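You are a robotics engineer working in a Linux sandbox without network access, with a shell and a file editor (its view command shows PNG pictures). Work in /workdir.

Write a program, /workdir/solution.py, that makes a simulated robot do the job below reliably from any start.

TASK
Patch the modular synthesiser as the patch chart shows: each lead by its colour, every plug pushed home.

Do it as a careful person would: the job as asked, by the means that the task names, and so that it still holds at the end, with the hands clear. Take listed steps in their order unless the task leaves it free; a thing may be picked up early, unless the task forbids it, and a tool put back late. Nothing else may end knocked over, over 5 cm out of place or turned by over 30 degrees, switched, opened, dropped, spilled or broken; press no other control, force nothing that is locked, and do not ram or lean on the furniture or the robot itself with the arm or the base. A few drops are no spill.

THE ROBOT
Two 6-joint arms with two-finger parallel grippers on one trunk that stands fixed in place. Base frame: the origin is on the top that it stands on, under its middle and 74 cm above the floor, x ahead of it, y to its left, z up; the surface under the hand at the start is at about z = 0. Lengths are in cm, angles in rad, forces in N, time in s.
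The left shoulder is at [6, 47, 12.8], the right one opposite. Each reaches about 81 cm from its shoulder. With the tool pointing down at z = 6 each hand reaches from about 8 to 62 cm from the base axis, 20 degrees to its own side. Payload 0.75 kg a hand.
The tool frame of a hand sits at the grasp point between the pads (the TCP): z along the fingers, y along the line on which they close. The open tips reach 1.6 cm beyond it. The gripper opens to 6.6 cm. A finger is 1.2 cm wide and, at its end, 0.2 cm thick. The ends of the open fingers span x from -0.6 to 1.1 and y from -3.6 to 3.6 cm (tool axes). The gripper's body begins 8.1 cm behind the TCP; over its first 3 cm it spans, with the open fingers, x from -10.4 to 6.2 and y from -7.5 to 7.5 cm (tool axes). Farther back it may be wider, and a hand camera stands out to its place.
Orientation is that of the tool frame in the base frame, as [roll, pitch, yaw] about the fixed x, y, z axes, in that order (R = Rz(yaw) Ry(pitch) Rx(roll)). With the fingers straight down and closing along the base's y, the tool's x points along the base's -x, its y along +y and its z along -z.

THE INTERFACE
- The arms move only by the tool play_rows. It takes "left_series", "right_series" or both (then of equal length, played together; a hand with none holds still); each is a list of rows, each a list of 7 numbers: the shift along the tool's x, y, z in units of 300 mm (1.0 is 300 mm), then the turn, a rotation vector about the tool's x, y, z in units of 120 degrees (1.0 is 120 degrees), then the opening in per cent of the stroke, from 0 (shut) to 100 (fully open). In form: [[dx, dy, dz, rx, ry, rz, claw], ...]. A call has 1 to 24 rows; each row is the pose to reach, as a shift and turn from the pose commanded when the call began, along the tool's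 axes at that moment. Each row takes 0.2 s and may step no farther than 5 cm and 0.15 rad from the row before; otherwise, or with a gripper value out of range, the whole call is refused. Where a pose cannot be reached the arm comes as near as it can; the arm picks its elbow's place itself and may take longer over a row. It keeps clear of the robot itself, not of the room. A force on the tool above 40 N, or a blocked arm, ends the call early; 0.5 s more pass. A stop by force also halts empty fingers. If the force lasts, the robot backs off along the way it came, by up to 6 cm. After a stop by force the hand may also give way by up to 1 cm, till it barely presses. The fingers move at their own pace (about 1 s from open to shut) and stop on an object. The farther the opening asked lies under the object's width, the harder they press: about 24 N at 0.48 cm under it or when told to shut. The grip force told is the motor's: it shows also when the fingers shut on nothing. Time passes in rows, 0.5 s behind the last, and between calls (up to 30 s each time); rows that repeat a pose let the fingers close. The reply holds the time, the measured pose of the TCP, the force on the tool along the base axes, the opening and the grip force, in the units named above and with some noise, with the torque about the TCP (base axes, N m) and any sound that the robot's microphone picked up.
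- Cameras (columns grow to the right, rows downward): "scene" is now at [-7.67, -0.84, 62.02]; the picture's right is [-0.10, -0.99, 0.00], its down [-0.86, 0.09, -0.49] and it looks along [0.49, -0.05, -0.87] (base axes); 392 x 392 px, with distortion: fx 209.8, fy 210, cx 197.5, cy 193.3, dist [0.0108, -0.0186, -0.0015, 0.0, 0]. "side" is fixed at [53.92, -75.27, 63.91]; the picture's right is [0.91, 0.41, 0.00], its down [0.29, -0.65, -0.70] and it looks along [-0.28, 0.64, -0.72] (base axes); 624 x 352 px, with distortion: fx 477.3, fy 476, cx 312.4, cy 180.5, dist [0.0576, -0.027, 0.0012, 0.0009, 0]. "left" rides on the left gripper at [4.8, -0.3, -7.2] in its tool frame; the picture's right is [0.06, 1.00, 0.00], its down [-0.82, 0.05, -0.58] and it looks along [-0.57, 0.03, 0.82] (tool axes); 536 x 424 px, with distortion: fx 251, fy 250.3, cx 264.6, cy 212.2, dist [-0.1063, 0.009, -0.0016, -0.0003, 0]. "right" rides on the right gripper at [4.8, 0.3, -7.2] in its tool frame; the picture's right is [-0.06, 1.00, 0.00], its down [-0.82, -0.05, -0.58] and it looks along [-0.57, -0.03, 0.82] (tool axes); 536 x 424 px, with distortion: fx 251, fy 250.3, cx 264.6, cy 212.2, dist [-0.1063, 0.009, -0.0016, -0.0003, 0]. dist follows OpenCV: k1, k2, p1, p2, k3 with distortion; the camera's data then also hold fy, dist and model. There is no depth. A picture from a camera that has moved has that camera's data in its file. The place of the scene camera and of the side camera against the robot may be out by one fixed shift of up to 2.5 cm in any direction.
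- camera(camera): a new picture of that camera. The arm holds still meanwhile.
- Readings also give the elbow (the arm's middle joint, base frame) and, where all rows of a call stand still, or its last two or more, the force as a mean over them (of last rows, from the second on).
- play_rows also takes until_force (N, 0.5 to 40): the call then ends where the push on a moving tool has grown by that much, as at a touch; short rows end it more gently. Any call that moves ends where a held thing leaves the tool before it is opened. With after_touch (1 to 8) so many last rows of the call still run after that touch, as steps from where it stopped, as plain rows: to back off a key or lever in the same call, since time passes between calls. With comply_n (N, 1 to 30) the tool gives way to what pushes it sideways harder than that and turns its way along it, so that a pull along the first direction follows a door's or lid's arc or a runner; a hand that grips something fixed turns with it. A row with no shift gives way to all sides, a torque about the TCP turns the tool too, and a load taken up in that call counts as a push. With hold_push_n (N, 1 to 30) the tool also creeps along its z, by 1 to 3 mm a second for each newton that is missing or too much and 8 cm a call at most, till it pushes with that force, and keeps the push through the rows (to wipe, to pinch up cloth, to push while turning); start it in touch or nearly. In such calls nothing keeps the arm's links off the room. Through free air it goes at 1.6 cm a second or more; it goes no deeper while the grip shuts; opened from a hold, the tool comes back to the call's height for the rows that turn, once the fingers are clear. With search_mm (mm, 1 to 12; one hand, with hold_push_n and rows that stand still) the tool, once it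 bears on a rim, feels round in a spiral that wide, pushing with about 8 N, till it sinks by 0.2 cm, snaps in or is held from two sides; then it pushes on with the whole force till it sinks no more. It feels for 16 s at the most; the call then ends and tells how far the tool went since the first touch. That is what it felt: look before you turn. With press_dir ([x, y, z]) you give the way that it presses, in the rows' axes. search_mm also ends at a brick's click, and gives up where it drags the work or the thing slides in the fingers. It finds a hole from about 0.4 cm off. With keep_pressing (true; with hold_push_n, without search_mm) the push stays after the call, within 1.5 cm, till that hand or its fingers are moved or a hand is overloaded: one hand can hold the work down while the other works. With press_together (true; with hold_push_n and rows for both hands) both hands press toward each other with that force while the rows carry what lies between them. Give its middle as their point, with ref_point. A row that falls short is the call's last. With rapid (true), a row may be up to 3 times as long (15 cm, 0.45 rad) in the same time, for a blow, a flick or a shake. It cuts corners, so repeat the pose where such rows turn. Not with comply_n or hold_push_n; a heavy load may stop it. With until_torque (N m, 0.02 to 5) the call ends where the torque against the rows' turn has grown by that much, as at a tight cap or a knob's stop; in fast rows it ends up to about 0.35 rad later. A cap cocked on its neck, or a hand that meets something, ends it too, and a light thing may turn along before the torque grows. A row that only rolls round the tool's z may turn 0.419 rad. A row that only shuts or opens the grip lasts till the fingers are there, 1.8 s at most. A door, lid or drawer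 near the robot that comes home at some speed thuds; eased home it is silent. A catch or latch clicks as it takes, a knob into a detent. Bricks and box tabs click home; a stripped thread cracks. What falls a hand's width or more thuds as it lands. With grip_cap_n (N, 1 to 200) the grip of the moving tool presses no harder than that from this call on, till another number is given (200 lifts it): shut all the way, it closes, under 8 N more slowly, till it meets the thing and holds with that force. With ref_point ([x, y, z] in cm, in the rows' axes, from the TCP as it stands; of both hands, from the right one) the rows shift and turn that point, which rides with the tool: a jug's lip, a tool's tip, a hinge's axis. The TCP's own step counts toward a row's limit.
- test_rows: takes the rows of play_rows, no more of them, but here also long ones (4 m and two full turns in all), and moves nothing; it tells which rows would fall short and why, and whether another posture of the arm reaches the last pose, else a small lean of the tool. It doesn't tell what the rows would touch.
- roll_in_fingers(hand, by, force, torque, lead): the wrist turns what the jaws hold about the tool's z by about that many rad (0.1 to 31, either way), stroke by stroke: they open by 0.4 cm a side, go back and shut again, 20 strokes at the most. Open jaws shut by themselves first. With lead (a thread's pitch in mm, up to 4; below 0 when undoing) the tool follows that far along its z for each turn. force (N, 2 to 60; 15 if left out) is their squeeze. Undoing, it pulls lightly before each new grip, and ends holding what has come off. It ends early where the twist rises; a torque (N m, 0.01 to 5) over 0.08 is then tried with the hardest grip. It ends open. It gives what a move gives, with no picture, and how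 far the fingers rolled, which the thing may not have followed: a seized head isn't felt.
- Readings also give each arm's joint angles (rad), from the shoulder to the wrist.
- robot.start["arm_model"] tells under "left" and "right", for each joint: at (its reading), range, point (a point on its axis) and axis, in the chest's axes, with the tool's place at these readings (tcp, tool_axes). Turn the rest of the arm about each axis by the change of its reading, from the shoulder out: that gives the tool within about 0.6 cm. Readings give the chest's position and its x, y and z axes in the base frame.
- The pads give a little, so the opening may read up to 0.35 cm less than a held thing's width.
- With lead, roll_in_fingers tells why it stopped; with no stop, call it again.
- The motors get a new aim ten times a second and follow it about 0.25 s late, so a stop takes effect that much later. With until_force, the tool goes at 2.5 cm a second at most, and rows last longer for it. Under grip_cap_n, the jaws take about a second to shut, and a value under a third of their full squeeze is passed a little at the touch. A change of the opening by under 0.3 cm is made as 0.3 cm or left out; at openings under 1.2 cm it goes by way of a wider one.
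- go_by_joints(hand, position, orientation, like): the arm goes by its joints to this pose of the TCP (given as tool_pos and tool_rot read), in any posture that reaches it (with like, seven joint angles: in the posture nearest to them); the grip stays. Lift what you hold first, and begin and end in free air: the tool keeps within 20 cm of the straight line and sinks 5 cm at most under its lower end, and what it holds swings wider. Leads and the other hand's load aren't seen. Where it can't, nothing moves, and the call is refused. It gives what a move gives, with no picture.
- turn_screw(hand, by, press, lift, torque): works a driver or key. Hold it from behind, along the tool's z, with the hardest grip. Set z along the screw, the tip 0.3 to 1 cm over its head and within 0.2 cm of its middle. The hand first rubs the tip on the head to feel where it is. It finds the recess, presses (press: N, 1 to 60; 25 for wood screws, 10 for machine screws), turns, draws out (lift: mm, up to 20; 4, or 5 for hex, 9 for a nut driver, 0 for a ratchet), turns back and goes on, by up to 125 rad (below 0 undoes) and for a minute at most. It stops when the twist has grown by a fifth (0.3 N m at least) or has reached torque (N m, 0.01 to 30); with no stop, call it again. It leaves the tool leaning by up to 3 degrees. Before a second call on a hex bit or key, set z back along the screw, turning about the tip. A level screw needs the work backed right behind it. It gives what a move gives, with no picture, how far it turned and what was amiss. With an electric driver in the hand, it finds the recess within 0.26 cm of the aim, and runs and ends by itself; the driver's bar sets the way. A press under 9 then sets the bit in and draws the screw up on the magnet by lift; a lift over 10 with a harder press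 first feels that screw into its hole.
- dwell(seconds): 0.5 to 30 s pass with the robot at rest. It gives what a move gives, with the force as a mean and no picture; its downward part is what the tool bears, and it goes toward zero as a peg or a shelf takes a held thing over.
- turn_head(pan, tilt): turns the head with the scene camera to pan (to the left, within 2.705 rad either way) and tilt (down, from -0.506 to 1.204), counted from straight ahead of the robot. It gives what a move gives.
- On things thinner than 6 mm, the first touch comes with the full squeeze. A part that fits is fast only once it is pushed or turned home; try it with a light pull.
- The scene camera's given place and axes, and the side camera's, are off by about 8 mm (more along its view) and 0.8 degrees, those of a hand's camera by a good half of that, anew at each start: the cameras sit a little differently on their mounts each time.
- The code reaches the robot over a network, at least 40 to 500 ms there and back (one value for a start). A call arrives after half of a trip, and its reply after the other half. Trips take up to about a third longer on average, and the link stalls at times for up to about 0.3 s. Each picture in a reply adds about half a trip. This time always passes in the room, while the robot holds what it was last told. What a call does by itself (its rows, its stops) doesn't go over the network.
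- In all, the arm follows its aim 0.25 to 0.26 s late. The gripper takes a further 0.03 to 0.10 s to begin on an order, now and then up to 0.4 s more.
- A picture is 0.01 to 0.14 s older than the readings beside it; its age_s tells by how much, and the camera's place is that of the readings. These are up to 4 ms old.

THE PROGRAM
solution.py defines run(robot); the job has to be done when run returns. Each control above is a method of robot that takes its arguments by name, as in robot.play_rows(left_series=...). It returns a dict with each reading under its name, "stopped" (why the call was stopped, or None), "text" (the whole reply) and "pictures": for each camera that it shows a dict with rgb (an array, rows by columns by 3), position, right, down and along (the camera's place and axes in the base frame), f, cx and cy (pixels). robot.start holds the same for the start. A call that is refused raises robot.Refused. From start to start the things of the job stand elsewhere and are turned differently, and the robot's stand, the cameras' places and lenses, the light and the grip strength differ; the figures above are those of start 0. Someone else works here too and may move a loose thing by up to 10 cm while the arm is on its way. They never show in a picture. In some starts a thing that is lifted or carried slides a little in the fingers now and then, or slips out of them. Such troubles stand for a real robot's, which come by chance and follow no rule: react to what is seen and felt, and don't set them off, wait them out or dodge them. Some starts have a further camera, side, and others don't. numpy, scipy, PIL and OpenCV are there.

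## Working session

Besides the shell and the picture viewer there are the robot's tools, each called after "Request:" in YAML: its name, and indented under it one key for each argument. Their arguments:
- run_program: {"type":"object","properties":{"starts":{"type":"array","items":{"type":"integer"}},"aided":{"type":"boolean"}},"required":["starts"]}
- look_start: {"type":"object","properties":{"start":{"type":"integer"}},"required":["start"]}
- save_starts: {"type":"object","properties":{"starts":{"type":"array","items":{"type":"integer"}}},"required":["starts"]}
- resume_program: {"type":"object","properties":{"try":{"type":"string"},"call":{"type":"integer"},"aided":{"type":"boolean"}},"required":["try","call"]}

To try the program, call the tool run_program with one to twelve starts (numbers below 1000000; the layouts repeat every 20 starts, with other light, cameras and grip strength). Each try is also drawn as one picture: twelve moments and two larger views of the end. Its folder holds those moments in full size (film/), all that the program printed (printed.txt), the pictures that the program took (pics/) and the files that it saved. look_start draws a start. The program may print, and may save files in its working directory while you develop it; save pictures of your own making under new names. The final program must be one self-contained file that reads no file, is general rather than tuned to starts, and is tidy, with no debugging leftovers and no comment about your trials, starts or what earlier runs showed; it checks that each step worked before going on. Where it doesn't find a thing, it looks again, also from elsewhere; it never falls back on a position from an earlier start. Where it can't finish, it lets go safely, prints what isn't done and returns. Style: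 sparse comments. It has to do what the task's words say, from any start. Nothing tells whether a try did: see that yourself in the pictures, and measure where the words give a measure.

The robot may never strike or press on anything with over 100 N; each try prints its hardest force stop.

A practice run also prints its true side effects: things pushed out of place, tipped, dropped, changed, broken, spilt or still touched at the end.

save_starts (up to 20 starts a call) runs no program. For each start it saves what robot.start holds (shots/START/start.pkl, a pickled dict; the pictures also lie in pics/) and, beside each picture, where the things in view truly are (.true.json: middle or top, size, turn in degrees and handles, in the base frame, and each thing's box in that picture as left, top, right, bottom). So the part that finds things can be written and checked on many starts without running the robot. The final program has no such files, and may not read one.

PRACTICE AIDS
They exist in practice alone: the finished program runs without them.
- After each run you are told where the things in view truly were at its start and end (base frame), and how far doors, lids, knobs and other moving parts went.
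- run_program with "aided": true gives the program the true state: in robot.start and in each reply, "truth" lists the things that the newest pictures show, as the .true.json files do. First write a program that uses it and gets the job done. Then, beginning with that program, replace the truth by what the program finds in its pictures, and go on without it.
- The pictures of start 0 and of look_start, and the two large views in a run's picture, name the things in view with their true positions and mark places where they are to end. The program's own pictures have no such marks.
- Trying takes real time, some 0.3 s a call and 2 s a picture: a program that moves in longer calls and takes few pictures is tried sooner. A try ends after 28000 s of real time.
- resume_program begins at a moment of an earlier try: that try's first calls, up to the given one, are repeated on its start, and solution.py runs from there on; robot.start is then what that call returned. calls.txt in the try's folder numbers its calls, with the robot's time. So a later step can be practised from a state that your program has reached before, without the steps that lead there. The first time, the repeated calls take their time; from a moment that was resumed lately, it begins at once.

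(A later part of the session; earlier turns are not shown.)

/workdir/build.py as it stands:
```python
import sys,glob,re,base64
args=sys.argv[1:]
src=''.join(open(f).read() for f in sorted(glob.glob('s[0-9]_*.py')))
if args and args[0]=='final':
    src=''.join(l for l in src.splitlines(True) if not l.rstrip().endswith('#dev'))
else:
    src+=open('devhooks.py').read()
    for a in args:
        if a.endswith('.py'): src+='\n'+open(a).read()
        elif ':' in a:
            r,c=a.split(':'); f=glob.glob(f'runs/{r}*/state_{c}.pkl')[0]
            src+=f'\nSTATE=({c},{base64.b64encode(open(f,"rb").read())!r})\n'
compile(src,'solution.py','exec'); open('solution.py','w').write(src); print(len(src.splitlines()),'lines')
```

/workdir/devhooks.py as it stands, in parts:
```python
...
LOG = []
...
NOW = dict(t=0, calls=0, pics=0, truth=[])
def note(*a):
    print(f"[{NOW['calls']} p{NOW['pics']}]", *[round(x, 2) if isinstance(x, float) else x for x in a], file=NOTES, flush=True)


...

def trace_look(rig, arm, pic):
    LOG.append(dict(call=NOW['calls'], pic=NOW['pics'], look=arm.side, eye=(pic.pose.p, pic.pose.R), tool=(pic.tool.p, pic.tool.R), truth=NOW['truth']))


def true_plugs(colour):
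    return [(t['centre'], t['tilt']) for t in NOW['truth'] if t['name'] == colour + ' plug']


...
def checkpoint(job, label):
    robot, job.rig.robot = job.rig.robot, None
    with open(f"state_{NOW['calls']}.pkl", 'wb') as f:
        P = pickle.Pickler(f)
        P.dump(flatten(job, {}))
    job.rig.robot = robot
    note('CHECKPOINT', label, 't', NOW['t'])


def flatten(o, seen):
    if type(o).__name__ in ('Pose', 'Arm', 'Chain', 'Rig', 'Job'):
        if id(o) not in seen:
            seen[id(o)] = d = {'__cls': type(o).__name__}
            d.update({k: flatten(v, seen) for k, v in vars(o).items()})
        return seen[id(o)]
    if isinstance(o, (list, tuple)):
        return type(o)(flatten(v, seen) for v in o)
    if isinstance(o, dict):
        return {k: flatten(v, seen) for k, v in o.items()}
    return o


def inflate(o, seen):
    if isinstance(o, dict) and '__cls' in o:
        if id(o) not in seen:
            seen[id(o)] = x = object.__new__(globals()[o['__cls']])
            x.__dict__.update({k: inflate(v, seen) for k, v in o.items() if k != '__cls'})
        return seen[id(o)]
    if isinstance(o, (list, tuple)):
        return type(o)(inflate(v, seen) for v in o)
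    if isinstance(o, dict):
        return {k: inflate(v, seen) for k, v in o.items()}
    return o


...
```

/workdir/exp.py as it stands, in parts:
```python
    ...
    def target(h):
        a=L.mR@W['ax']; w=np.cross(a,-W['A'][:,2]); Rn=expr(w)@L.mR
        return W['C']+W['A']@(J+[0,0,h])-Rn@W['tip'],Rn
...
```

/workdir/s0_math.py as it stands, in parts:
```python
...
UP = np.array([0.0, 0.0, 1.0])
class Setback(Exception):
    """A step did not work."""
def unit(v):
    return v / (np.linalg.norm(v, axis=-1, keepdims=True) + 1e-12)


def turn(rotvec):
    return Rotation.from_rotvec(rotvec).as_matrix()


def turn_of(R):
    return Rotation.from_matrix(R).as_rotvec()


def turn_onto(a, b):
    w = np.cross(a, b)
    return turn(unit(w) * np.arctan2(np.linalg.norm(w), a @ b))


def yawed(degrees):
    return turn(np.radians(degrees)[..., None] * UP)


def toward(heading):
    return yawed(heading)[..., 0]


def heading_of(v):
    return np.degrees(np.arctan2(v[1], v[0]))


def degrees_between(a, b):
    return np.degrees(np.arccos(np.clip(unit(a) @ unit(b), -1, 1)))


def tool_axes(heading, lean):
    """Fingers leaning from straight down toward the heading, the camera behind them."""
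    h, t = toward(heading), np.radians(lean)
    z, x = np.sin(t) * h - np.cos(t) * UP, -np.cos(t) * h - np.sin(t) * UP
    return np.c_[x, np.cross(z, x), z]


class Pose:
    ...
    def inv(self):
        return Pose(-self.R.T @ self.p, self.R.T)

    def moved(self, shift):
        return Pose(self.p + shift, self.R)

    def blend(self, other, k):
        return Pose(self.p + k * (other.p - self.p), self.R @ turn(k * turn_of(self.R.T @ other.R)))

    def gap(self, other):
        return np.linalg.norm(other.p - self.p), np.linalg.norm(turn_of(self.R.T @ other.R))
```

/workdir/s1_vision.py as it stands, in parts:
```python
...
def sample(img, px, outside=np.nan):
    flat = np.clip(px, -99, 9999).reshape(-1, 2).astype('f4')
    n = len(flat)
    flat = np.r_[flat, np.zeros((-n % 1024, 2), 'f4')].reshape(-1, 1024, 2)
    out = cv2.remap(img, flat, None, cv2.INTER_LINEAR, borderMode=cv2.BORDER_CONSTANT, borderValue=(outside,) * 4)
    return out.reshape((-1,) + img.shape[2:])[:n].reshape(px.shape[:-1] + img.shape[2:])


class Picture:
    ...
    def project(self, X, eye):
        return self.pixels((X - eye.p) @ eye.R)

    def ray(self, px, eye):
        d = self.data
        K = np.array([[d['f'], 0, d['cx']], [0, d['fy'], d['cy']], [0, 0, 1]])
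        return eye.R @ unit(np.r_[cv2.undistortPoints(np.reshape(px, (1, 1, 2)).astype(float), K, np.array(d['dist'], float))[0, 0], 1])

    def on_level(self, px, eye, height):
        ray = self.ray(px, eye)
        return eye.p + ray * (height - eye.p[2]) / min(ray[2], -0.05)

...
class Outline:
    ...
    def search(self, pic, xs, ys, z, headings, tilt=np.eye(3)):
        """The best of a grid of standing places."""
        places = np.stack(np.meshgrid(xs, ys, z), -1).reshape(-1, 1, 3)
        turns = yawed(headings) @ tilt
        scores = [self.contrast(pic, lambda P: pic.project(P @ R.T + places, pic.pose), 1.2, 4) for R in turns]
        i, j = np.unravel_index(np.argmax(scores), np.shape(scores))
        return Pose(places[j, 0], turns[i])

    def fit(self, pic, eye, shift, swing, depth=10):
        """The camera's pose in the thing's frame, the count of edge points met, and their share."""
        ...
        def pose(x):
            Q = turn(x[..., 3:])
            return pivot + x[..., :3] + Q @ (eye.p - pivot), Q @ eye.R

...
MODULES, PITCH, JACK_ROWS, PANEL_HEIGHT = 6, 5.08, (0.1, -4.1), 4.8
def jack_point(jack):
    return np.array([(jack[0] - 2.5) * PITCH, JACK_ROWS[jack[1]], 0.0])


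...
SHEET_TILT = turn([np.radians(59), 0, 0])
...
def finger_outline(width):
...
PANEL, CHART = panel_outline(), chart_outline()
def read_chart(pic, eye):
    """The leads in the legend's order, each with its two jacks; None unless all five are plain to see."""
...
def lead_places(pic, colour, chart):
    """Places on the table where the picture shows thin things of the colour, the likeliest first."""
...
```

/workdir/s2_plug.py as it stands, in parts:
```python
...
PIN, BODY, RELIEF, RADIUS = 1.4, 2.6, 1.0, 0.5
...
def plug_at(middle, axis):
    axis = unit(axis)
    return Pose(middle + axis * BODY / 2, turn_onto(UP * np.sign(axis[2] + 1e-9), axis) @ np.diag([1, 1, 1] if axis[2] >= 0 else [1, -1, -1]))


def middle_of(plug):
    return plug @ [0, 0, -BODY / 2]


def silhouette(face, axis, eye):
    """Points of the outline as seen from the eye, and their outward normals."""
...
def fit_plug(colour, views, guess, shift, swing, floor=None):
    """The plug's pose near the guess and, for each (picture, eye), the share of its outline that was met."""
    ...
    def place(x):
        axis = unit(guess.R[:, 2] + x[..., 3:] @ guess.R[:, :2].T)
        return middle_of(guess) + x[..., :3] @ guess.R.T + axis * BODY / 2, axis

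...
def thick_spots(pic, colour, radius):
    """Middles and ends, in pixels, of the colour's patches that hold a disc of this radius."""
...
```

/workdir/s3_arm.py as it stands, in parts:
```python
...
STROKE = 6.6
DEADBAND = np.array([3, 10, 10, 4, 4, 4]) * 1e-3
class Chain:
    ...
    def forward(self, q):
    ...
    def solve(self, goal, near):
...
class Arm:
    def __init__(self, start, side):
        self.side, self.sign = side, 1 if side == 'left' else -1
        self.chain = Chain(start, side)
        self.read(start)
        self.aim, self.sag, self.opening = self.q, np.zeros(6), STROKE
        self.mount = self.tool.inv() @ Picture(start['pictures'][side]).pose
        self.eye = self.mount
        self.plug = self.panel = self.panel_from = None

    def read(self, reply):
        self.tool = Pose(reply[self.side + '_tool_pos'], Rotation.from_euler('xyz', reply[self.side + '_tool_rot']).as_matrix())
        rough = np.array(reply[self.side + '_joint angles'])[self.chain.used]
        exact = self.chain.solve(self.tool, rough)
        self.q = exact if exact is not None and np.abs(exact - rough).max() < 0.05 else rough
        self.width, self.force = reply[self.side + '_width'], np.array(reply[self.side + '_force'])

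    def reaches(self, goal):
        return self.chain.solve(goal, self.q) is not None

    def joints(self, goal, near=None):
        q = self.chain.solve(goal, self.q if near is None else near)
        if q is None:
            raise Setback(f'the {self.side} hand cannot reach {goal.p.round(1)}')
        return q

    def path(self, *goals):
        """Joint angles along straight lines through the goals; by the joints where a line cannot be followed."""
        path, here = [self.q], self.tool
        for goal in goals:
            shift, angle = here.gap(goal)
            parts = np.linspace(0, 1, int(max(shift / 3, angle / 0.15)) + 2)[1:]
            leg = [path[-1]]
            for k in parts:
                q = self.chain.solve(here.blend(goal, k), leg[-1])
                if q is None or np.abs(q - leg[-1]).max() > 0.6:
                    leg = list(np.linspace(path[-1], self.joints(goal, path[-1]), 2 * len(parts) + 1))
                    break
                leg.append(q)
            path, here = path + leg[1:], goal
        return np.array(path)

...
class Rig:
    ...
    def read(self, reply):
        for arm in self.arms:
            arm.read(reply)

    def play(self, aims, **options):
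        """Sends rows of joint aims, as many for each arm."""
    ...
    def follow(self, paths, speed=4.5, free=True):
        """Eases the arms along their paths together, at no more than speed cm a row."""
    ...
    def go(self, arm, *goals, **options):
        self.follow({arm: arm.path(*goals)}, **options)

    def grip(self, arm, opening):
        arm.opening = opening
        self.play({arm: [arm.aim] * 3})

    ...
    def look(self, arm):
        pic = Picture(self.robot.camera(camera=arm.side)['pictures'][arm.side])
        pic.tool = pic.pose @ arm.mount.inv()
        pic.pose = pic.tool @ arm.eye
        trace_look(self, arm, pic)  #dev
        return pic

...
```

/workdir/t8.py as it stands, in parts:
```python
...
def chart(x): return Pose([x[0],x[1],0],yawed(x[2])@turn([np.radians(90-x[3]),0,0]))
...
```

```bash
cd /workdir && sed -i 's/^FINGER = .*/FINGER = np.array([[1.0, 0, 1.6], [-0.07, 0, 1.6], [-0.59, 0, -1.4], [1.04, 0.09, 1.25], [1.24, 1.37, -0.46]])/' s1_vision.py && cat > s4_room.py <<'E'


# ---------------------------------------------------------------- where things stand

HAND = np.array([(x, y * side, z) for side in (-1, 1) for xs, ys, z in (
    ((0, 1), (1.5,), 1.6), ((-0.7, 1.4), (2.7,), -1.5), ((-3, 3), (1.5, 4.5), -5), ((-3, 3), (1.5, 4.5, 7.5), -6.2),
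    ((6.2,), (2,), -7.5), ((-10.4, -6.5), (2.2,), -9.3), ((-3.5, 3.5), (3.5,), -18)) for x in xs for y in ys])


def box_distance(points, low, high):
    outside = np.maximum(low - points, points - high)
    return (np.linalg.norm(np.maximum(outside, 0), axis=1) + np.minimum(outside.max(1), 0)).min()


def level(pose):
    return Pose(np.r_[pose.p[:2], PANEL_HEIGHT], yawed(heading_of(pose.R[:, 0])))


class Room:
    """The synthesiser and the chart in the base frame."""

    def __init__(self):
        self.synth = self.chart = None
        self.scene_shift = np.zeros(3)
        self.patched = False

    def ahead(self):
        return heading_of(self.synth.R[:, 1])

    def locate_synth(self, scene):
        rough = PANEL.search(scene, np.arange(10, 60), np.arange(-25, 26), PANEL_HEIGHT, np.arange(-150, -29, 4))
        eye, met, share = PANEL.fit(scene, rough.inv() @ scene.pose, 1.2, 0.015, 60)
        note('synth', met, share, (scene.pose @ eye.inv()).p)  #dev
        if met < 80 or share < 0.5:
            return None
        self.synth = level(scene.pose @ eye.inv())
        return scene.pose @ eye.inv()

    def locate_chart(self, scene):
        rough = CHART.search(scene, np.arange(33, 70, 1.5), np.arange(-33, 33, 1.5), 0, np.arange(-130, -49, 5), SHEET_TILT)
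        eye, met, share = CHART.fit(scene, rough.inv() @ scene.pose, 1.5, 0.05, 75)
        note('chart', met, share, (scene.pose @ eye.inv()).p)  #dev
        if met > 200 and share > 0.5:
            self.chart = scene.pose @ eye.inv()

    def align_scene(self, seen, pics):
        """Takes the scene camera's fixed shift from where the hand cameras see the synthesiser."""
        places = []
        for pic in pics:
            eye, met, share = PANEL.fit(pic, self.synth.inv() @ pic.pose, 1.6, 0.045, 25)
            if met > 150 and share > 0.5:
                places.append(pic.pose.p - self.synth.R @ eye.p)
        if places:
            self.synth = level(Pose(np.mean(places, 0), self.synth.R))
            self.scene_shift = self.scene_shift + self.synth.p - seen.p
        note('aligned', places, self.scene_shift)  #dev
        return bool(places)

    def gaps(self, tool):
        """The hand's distances from the synthesiser, the chart, the mast and the sides of the work space."""
        points = tool @ HAND
        low = points[points[:, 2] < 11]
        return np.array([box_distance(self.synth.inv() @ points, [-16.5, -7.2, -9], [16.5, 7.2, 1.4]),
                         box_distance(self.chart.inv() @ points, [-21, -9, -15], [21, 29.7, 0]),
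                         np.linalg.norm(points[:, :2], axis=1).min() - 3.5,
                         min(55 - np.abs(points[:, 1]).max(), 46 - np.abs(low[:, 1]).max(initial=0))])

    def crowding(self, tool):
        return (np.maximum(3 - self.gaps(tool), 0) ** 2) @ [1, 1, 1, 0.3]
E
cat > s5_job.py <<'E'


# ---------------------------------------------------------------- the job

LEAN = 55
UPRIGHT_AXIS = np.array([np.sin(np.radians(LEAN)), 0, np.cos(np.radians(LEAN))])
PADS = np.array([0.4, 0, 0.6])
GRIP_FROM_FACE = 1.75
HANDOVER = np.array([18.0, 0.0, 0.0])


def holds(arm):
    return arm.opening == 0 and 0.6 < arm.width < 1.2


class Job:
    def __init__(self, robot):
        self.rig, self.room = Rig(robot), Room()
        self.patch, self.scene = None, None

    # ------------------------------------------------------------ getting to know the place

    def calibrate(self, arm, pic):
        """Finds the hand camera's true place from the open fingers in its picture."""
        eye, _, share = finger_outline(STROKE).fit(pic, arm.mount, 0.55, 0.008)
        note('fingers', arm.side, share, eye.p - arm.mount.p)  #dev
        if share > arm.eye_quality:
            arm.eye, arm.eye_quality = eye, share
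        pic.pose = pic.tool @ arm.eye
        return pic

    def park(self):
        self.rig.follow({arm: arm.path(Pose([37, 38 * arm.sign, 26], tool_axes(0, 0))) for arm in self.rig.arms})

    def survey(self):
        self.scene = self.rig.survey()
        self.scene.pose = self.scene.pose.moved(self.room.scene_shift)
        seen = self.room.locate_synth(self.scene)
        self.room.locate_chart(self.scene)
        return seen

    def prepare(self):
        rig, room = self.rig, self.room
        pics = [self.calibrate(arm, rig.look(arm)) for arm in rig.arms]
        self.park()
        room.align_scene(self.survey(), pics)
        self.survey()
        middle = room.chart @ [0, 18, 0]
        rig.follow({arm: arm.path(Pose([30, middle[1] + 13 * arm.sign, 28], tool_axes(-15 * arm.sign, LEAN))) for arm in rig.arms})
        for arm in rig.arms:
            pic = self.calibrate(arm, rig.look(arm))
            eye, met, share = CHART.fit(pic, room.chart.inv() @ pic.pose, 2, 0.06, 35)
            note('chart read', met, share, read_chart(pic, eye))  #dev
            self.patch = self.patch or (share > 0.5 and read_chart(pic, eye))

    # ------------------------------------------------------------ moving about

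    def travel(self, goals, speed=4.5):
        """Takes the hands to their goals by way of a height that clears everything on the table."""
        paths = {}
        for arm, goal in goals.items():
            stops = [pose.moved(UP * (16 - pose.p[2])) for pose in (arm.tool, goal) if pose.p[2] < 14.5]
            paths[arm] = arm.path(*[stop for stop in stops if arm.reaches(stop)], goal)
        self.rig.follow(paths, speed)

    def aside(self, arm):
        return Pose([22, 20 * arm.sign, 22], tool_axes(-30 * arm.sign, 15))

    def viewpoint(self, arm, target):
        """A pose from which the hand camera sees the target between the open fingers."""
        options = []
        outward = heading_of(target - arm.chain.points[1])
        for heading in (0, outward / 2, outward):
            for lean in (0, 15, -15, 30, -30):
                R = tool_axes(heading, lean)
                sight = unit(R @ (PADS + [0, 0, 0.5] - arm.eye.p))
                tool = Pose(target - sight * max(16, (15 - target[2]) / -sight[2]), R)
                options.append((self.room.crowding(tool) + (lean / 15) ** 2 + (heading / 60) ** 2, tool))
        for _, tool in sorted(options, key=lambda option: option[0]):
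            if arm.reaches(tool):
                return tool
        raise Setback(f'the {arm.side} hand cannot look at {target.round()}')

    # ------------------------------------------------------------ picking a lead up

    def lying_plugs(self, pic, colour, height):
        found = []
        radius = 0.3 * pic.data['f'] * -pic.pose.R[2, 2] / (pic.pose.p[2] - height)
        for spot in thick_spots(pic, colour, radius)[:5]:
            middle, end = (pic.on_level(px, pic.pose, height) for px in spot)
            fits = [fit_plug(colour, [(pic, pic.pose)], plug_at(middle, way * (end - middle)), 0.9, 0.12) for way in (1, -1)]
            plug, (share,) = max(fits, key=lambda fit: fit[1])
            mark_plug(pic, pic.pose, plug)  #dev
            note('lying', middle_of(plug), plug.R[:, 2], [fit[1] for fit in fits])  #dev
            if share > 0.6:
                found.append(plug)
        return found

    def pinch(self, plug, lean):
        """The tool pose that takes a lying plug, the fingertips just pressing on what it lies on."""
        R = tool_axes(heading_of(-plug.R[:, 2]), lean)
        depth = RADIUS + 0.3 - 0.54 * abs(np.sin(np.radians(lean)))
        return Pose(middle_of(plug) + R[:, 2] * depth / -R[2, 2] - R @ [0.46, 0, 1.6], R)

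    def best_pinch(self, arm, pic, plugs):
        options = []
        for plug in plugs:
            R = tool_axes(heading_of(plug.R[:, 2]), 0)
            landing = np.array([(x, y, 0.3) for x in (-0.7, 0, 0.7) for y in (-1.7, -1.35, -1, 1, 1.35, 1.7)])
            clutter = (sample(pic.vivid, pic.project(Pose(middle_of(plug), R) @ landing, pic.pose), 0) > 0.5).mean()
            for lean in (0, 10, -10, 20, -20, 30, -30):
                tool = self.pinch(plug, lean)
                cost = self.room.crowding(tool) + 12 * clutter + (lean / 18) ** 2
                if self.room.gaps(tool)[:3].min() > 0 and all(arm.reaches(tool.moved(up * UP)) for up in (0, 7)):
                    options.append((cost, lean, plug))
        note('pinches', [(round(o[0], 1), o[1]) for o in options])  #dev
        if not options:
            raise Setback('no plug lies where it can be taken')
        return min(options, key=lambda option: option[0])[1:]

    def pick(self, colour, place):
        rig = self.rig
        arm = rig.left if place[1] > 0 else rig.right
        other = rig.other(arm)
        arm.opening = other.opening = STROKE
        self.travel({arm: self.viewpoint(arm, place), other: self.aside(other)})
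        pic = rig.look(arm)
        lean, plug = self.best_pinch(arm, pic, self.lying_plugs(pic, colour, place[2]))
        arm.opening = 2.8
        self.travel({arm: self.pinch(plug, lean).moved(6 * UP)})
        for height in (2.2, 0):
            pic = rig.look(arm)
            plug, (share,) = fit_plug(colour, [(pic, pic.pose)], plug, 0.8, 0.08)
            mark_plug(pic, pic.pose, plug)  #dev
            note('closer', middle_of(plug), plug.R[:, 2], share, true_plugs(colour))  #dev
            if share < 0.55:
                raise Setback('the plug is not where it was')
            rig.go(arm, self.pinch(plug, lean).moved(height * UP), speed=1.2, free=height > 0)
        rig.grip(arm, 0)
        note('pinched', arm.width, arm.force, arm.tool.p - self.pinch(plug, lean).p)  #dev
        arm.plug, arm.upright = arm.tool.inv() @ plug, False
        rig.go(arm, arm.tool.moved(6 * UP), speed=2, free=False)
        if not holds(arm):
            raise Setback('the plug was missed')
        self.lift(arm)
        return arm

    def lift(self, arm):
        """Raises the lead until it hangs free, as straight up as the arm can."""
        outward = unit((arm.tool.p - arm.chain.points[1]) * [1, 1, 0])
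        for shift in (0, 4, -4, 8, -8, 12, 16):
            for lean in (10, 25, -5, 40):
                top = Pose(np.r_[(arm.tool.p + shift * outward)[:2], 34], tool_axes(heading_of(outward), lean))
                if arm.reaches(top):
                    return self.rig.go(arm, top, speed=3)

    # ------------------------------------------------------------ from hand to hand

    def high_pose(self, arm):
        return Pose(HANDOVER + [0, 5 * arm.sign, 33], tool_axes(-80 * arm.sign, 12 if arm.upright else 20))

    def low_pose(self, arm, plug, back=0.0):
        """The tool pose that takes a hanging plug, or stands back from it."""
        lie = turn_of(turn_onto(-UP, plug.R[:, 2]))
        R = turn(unit(lie) * min(np.linalg.norm(lie), 0.35)) @ tool_axes(-45 * arm.sign, LEAN)
        return Pose(plug @ [0, 0, -GRIP_FROM_FACE] - R @ PADS - back * toward(-45 * arm.sign), R)

    def hanging_plug(self, pic, colour, expected):
        found = []
        distance = np.linalg.norm(expected - pic.pose.p)
        for spot in thick_spots(pic, colour, 0.27 * pic.data['f'] / (distance + 4))[:4]:
            middle, end = (pic.pose.p + distance * pic.ray(px, pic.pose) for px in spot)
            if np.linalg.norm(middle - expected) < 10:
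                plug, (share,) = fit_plug(colour, [(pic, pic.pose)], plug_at(middle, (end - middle) * np.sign(middle[2] - end[2])), 2, 0.12)
                mark_plug(pic, pic.pose, plug)  #dev
                note('hanging', middle_of(plug), plug.R[:, 2], share, 'expected', expected, true_plugs(colour))  #dev
                found.append((share, plug))
        share, plug = max(found, key=lambda fit: fit[0], default=(0, None))
        return plug if share > 0.55 else None

    def take(self, arm, colour):
        """Takes the plug that hangs from the other hand."""
        rig, holder = self.rig, self.rig.other(arm)
        plug = plug_at(HANDOVER + UP * (17.5 if holder.upright else 14.5), -UP)
        arm.opening = STROKE
        self.travel({holder: self.high_pose(holder), arm: self.low_pose(arm, plug, 8)}, speed=3)
        for back in (3, 0, 0):
            plug = self.hanging_plug(rig.look(arm), colour, middle_of(plug))
            if plug is None or not holds(holder):
                raise Setback('no plug hangs there')
            arm.opening = 3.2
            note('take', arm.tool.gap(self.low_pose(arm, plug)))  #dev
            rig.go(arm, self.low_pose(arm, plug, back), speed=2)
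        rig.grip(arm, 0)
        arm.plug, arm.upright = arm.tool.inv() @ plug, True
        note('taken', arm.width, arm.plug.p, arm.plug.R[:, 2])  #dev
        if not holds(arm):
            raise Setback('the hanging plug was missed')

    def abreast(self, arm):
        return Pose(HANDOVER + [0, 7 * arm.sign, 23], tool_axes(-50 * arm.sign, 38))

    def swap(self, high):
        """The hands change levels, and the one that comes down lets its plug hang."""
        rig, low = self.rig, self.rig.other(high)
        down = Pose(HANDOVER + [0, 2 * high.sign, 19], tool_axes(-45 * high.sign, LEAN))
        rig.follow({arm: arm.path(arm.tool.blend(self.abreast(arm), 0.4).moved([0, 1.5 * arm.sign, 0]), self.abreast(arm),
                                  goal.blend(self.abreast(arm), 0.4).moved([0, 1.5 * arm.sign, 0]), goal)
                    for arm, goal in ((high, down), (low, self.high_pose(low)))}, speed=2.5)
        if holds(low):
            rig.grip(high, STROKE)

    # ------------------------------------------------------------ plugging in

    def register(self, arm, pic):
        """The camera's pose in the panel's frame; None if the panel is not made out."""
        guesses = [(self.room.synth, 1.2, 0.05)]
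        if arm.panel is not None:
            shift, angle = arm.panel_from.gap(pic.tool)
            guesses.insert(0, (arm.panel, min(0.15 + 0.05 * shift + angle, 1.0), min(0.012 + 0.05 * angle + 0.001 * shift, 0.04)))
        for panel, shift, swing in guesses:
            eye, met, share = PANEL.fit(pic, panel.inv() @ pic.pose, shift, swing)
            mark(pic, pic.project(PANEL.P, eye))  #dev
            note('panel', arm.side, met, share, (pic.pose @ eye.inv()).p)  #dev
            if met > 70 and share > 0.45:
                arm.panel, arm.panel_from = pic.pose @ eye.inv(), pic.tool
                return eye
        return None

    def measure(self, arm, colour):
        """The held plug's pose in the panel's frame, from both hand cameras."""
        views = []
        for looker in (arm, self.rig.other(arm)):
            pic = self.rig.look(looker)
            eye = self.register(looker, pic)
            if eye is not None:
                views.append((pic, eye))
            elif looker is arm:
                raise Setback('the panel is not made out')
        tool = views[0][1] @ arm.eye.inv()
        plug, shares = fit_plug(colour, views, tool @ arm.plug, 0.25, 0.1, floor=0.1)
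        for pic, eye in views: mark_plug(pic, eye, plug)  #dev
        arm.plug = tool.inv() @ plug
        note('plug', shares, 'in hand', arm.plug.p, arm.plug.R[:, 2], 'face', plug.p, 'axis', plug.R[:, 2], true_plugs(colour))  #dev
        return plug

    def over_jack(self, arm, jack, height, lean=LEAN):
        R = tool_axes(self.room.ahead() / 2 - 20 * arm.sign, lean)
        return Pose(self.room.synth @ jack_point(jack) + height * UP - R @ (PADS + GRIP_FROM_FACE * UPRIGHT_AXIS), R)

    def beside_jack(self, arm, jack, height, lean=LEAN):
        R = tool_axes(self.room.ahead() / 2 - 45 * arm.sign, lean)
        return Pose(self.room.synth @ (jack_point(jack) + [-10.5 * arm.sign, -2, height]) - R @ (PADS + GRIP_FROM_FACE * UPRIGHT_AXIS), R)

    def corrected(self, arm, plug, tip):
        """The tool pose that stands the plug upright with its tip at this point of the panel."""
        Q = arm.panel.R @ turn_onto(plug.R[:, 2], -UP) @ arm.panel.R.T
        tool, point = arm.panel_from, arm.plug @ [0, 0, PIN]
        return Pose(tool @ point + self.room.synth.R @ (tip - plug @ [0, 0, PIN]) - Q @ tool.R @ point, Q @ tool.R)

    def insert(self, arm, colour, jack):
        rig, other, hole = self.rig, self.rig.other(arm), jack_point(jack)
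        rig.follow({arm: arm.path(self.over_jack(arm, jack, 10, 35)), other: other.path(self.beside_jack(other, jack, 11, 35))}, 2.5)
        for looker in rig.arms:
            self.register(looker, rig.look(looker))
        rig.follow({arm: arm.path(self.over_jack(arm, jack, 4.5)), other: other.path(self.beside_jack(other, jack, 7))}, 2.5)
        plug = self.measure(arm, colour)
        checkpoint(self, 'over jack')  #dev
        for k in range(7):
            rig.lower_onto(arm, self.corrected(arm, plug, hole + UP * (0.4 if k else 1.0)), again=k > 0)
            plug = self.measure(arm, colour)
            miss = plug @ [0, 0, PIN] - hole
            note('HOVER', miss, degrees_between(plug.R[:, 2], -UP))  #dev
            if np.linalg.norm(miss[:2]) < 0.06 and miss[2] < 0.7:
                break
        checkpoint(self, 'hover')  #dev
        return plug
E
python3 - <<'E'
s=open('/workdir/s3_arm.py').read()
s=s.replace("""        self.eye = self.mount
        self.plug = self.panel = self.panel_from = None
""","""        self.eye, self.eye_quality = self.mount, 0.0
        self.plug = self.panel = self.panel_from = None
        self.upright = False
""")
s=s.replace("""    def grip(self, arm, opening):""",'''    def lower_onto(self, arm, goal, again):
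        """Backs every joint off and comes down anew, so that friction holds each back as it did last time."""
        q = arm.joints(goal)
        rise = arm.descent(-1.5)
        rise = np.sign(rise) * np.maximum(np.abs(rise), 3 * DEADBAND)
        if again:
            rise = arm.rise
        arm.rise = rise
        aim = q + (arm.aim - arm.q if again else arm.sag - DEADBAND * np.sign(rise))
        steps = int(np.abs(aim + rise - arm.aim).max() / 0.04) + 2
        self.play({arm: np.r_[np.linspace(arm.aim, aim + rise, steps)[1:], aim + np.outer([1, 0.66, 0.33, 0, 0], rise)]})
        note('lowered', (arm.q - q) * 1000, arm.tool.p - goal.p)  #dev

    def grip(self, arm, opening):''')
s=s.replace("""    def path(self, *goals):""",'''    def descent(self, depth):
        """The change of the joints that lowers the tool by this much."""
        return np.linalg.solve(self.chain.forward(self.q)[1], np.r_[0, 0, -depth, 0, 0, 0])

    def path(self, *goals):''')
open('/workdir/s3_arm.py','w').write(s)
s=open('/workdir/devhooks.py').read()
s=s.replace("def true_plugs","""def mark(pic, px, colour=(0, 255, 0)):
    LOG.append(dict(pic=getattr(pic, 'number', 0), marks=(px.astype('f4'), colour)))


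def mark_plug(pic, eye, plug):
    mark(pic, pic.project(np.r_[silhouette(plug.p, plug.R[:, 2], eye)[0], [plug @ [0, 0, PIN]]], eye), (255, 255, 0))


def true_plugs""").replace("def trace_look(rig, arm, pic):\n","def trace_look(rig, arm, pic):\n    pic.number = NOW['pics']\n")
s=s.replace("    robot, job.rig.robot = job.rig.robot, None\n","    robot, job.rig.robot = job.rig.robot, None\n    scene = job.scene\n")
s=s.replace("('Pose', 'Arm', 'Chain', 'Rig', 'Job')","('Pose', 'Arm', 'Chain', 'Rig', 'Job', 'Room')")
s=s.replace("def flatten(o, seen):\n","def flatten(o, seen):\n    if isinstance(o, Picture):\n        return {'__pic': {**o.data, 'position': o.pose.p}}\n")
s=s.replace("def inflate(o, seen):\n","def inflate(o, seen):\n    if isinstance(o, dict) and '__pic' in o:\n        return Picture(o['__pic'])\n")
open('/workdir/devhooks.py','w').write(s)
E
cat > e2.py <<'E'
def experiment(robot):
    job=Job(robot); rig=job.rig; job.prepare(); checkpoint(job,'prepared')
    a=job.pick('red',lead_places(job.scene,'red',job.room.chart)[0]); b=rig.other(a); checkpoint(job,'picked')
    job.take(b,'red'); checkpoint(job,'taken')
    job.swap(a); rig.survey(); job.take(a,'red'); checkpoint(job,'taken2')
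    rig.follow({x:x.path(x.tool.blend(job.abreast(x),.4).moved([0,1.5*x.sign,0]),job.abreast(x)) for x in rig.arms},2.5); rig.survey()
    job.insert(rig.right,'red',(1,0)); rig.survey()
E
python3 build.py e2.py
```

```text
1067 lines
```

Request:
run_program:
  starts: [0]
  aided: true

```text
start 0: the program ran to its end; ended at 5 s after 5 calls; force stops 0; side effects: none; picture: runs/007_start0/film.png
truly, at the start (base frame, cm): red synth lead middle [29.1, 23.5, 0.2]; red plug middle [21.3, 22.4, 0.5], turned 112.0 degrees; red plug middle [22.6, 19.0, 0.5], turned 112.0 degrees; yellow synth lead middle [21.3, -23.7, 0.2]; yellow plug middle [13.4, -23.0, 0.5], turned 98.0 degrees; yellow plug middle [13.9, -26.6, 0.5], turned 98.0 degrees; blue synth lead middle [48.4, 27.7, 0.2]; blue plug middle [41.3, 31.3, 0.5], turned 77.0 degrees; blue plug middle [40.5, 27.8, 0.5], turned 76.0 degrees; green synth lead middle [47.9, -41.6, 0.2]; green plug middle [42.3, -36.0, 0.5], turned 58.0 degrees; green plug middle [40.4, -39.1, 0.5], turned 58.0 degrees; purple synth lead middle [49.4, 23.9, 0.4]; purple plug middle [41.4, 23.4, 0.5], turned 105.0 degrees; purple plug middle [42.5, 20.3, 0.5], turned 104.0 degrees; modular synthesiser middle [30.2, -3.7, 3.1], turned -77.0 degrees
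truly, at the end (base frame, cm): red synth lead middle [29.1, 23.5, 0.2]; red plug middle [21.3, 22.4, 0.5], turned 112.0 degrees; red plug middle [22.6, 19.0, 0.5], turned 112.0 degrees; yellow synth lead middle [21.3, -23.7, 0.2]; yellow plug middle [13.4, -23.0, 0.5], turned 98.0 degrees; yellow plug middle [13.9, -26.6, 0.5], turned 98.0 degrees; blue synth lead middle [48.4, 27.7, 0.2]; blue plug middle [41.3, 31.3, 0.5], turned 77.0 degrees; blue plug middle [40.5, 27.8, 0.5], turned 76.0 degrees; green synth lead middle [47.9, -41.6, 0.2]; green plug middle [42.3, -36.0, 0.5], turned 58.0 degrees; green plug middle [40.4, -39.1, 0.5], turned 58.0 degrees; purple synth lead middle [49.4, 23.9, 0.4]; purple plug middle [41.4, 23.4, 0.5], turned 105.0 degrees; purple plug middle [42.5, 20.3, 0.5], turned 104.0 degrees; teal block middle [37.1, -47.8, 3.8], turned -93.0 degrees
<run_path>.Setback: the right hand cannot reach [ 30.  -24.9  28. ]
```

```bash
cd /workdir; cut -c1-260 runs/007*/notes.txt
```

```text
[1 p1] fingers left 0.98 [-0.24  0.37  0.41]
[2 p2] fingers right 0.94 [-0.62  0.34  0.18]
[4 p3] synth 217 0.89 [31.83 -4.51  4.21]
[4 p3] chart 476 0.95 [ 50.67 -12.41  -0.72]
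[4 p3] aligned [array([29.26, -4.54,  5.29]), array([29.91, -3.98,  5.2 ])] [-2.25  0.26  0.59]
[5 p4] synth 231 0.94 [29.84 -4.35  4.42]
[5 p4] chart 472 0.94 [ 48.48 -12.15  -0.19]
[5 p4] Traceback (most recent call last):
  File "solution.py", line 1053, in run
    (globals().get('experiment') or real_run)(robot)
    ~~~~~~~~~~~~~~~~~~~~~~~~~~~~~~~~~~~~~~~~~^^^^^^^
  File "solution.py", line 1062, in experiment
    job=Job(robot); rig=job.rig; job.prepare(); checkpoint(job,'prepared')
                                 ~~~~~~~~~~~^^
  File "solution.py", line 715, in prepare
    rig.follow({arm: arm.path(Pose([30, middle[1] + 13 * arm.sign, 28], tool_axes(-15 * arm.sign, LEAN))) for arm in rig.arms})
                     ~~~~~~~~^^^^^^^^^^^^^^^^^^^^^^^^^^^^^^^^^^^^^^^^^^^^^^^^^^^^^^^^^^^^^^^^^^^^^^^^^^^^
  File "solution.py", line 505, in path
    leg = list(np.linspace(path[-1], self.joints(goal, path[-1]), 2 * len(parts) + 1))
                                     ~~~~~~~~~~~^^^^^^^^^^^^^^^^
  File "solution.py", line 488, in joints
    raise Setback(f'the {self.side} hand cannot reach {goal.p.round(1)}')
<run_path>.Setback: the right hand cannot reach [ 30.  -24.9  28. ]

[5 p4] t 3.1 real time 9.6 cpu 3.29
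```

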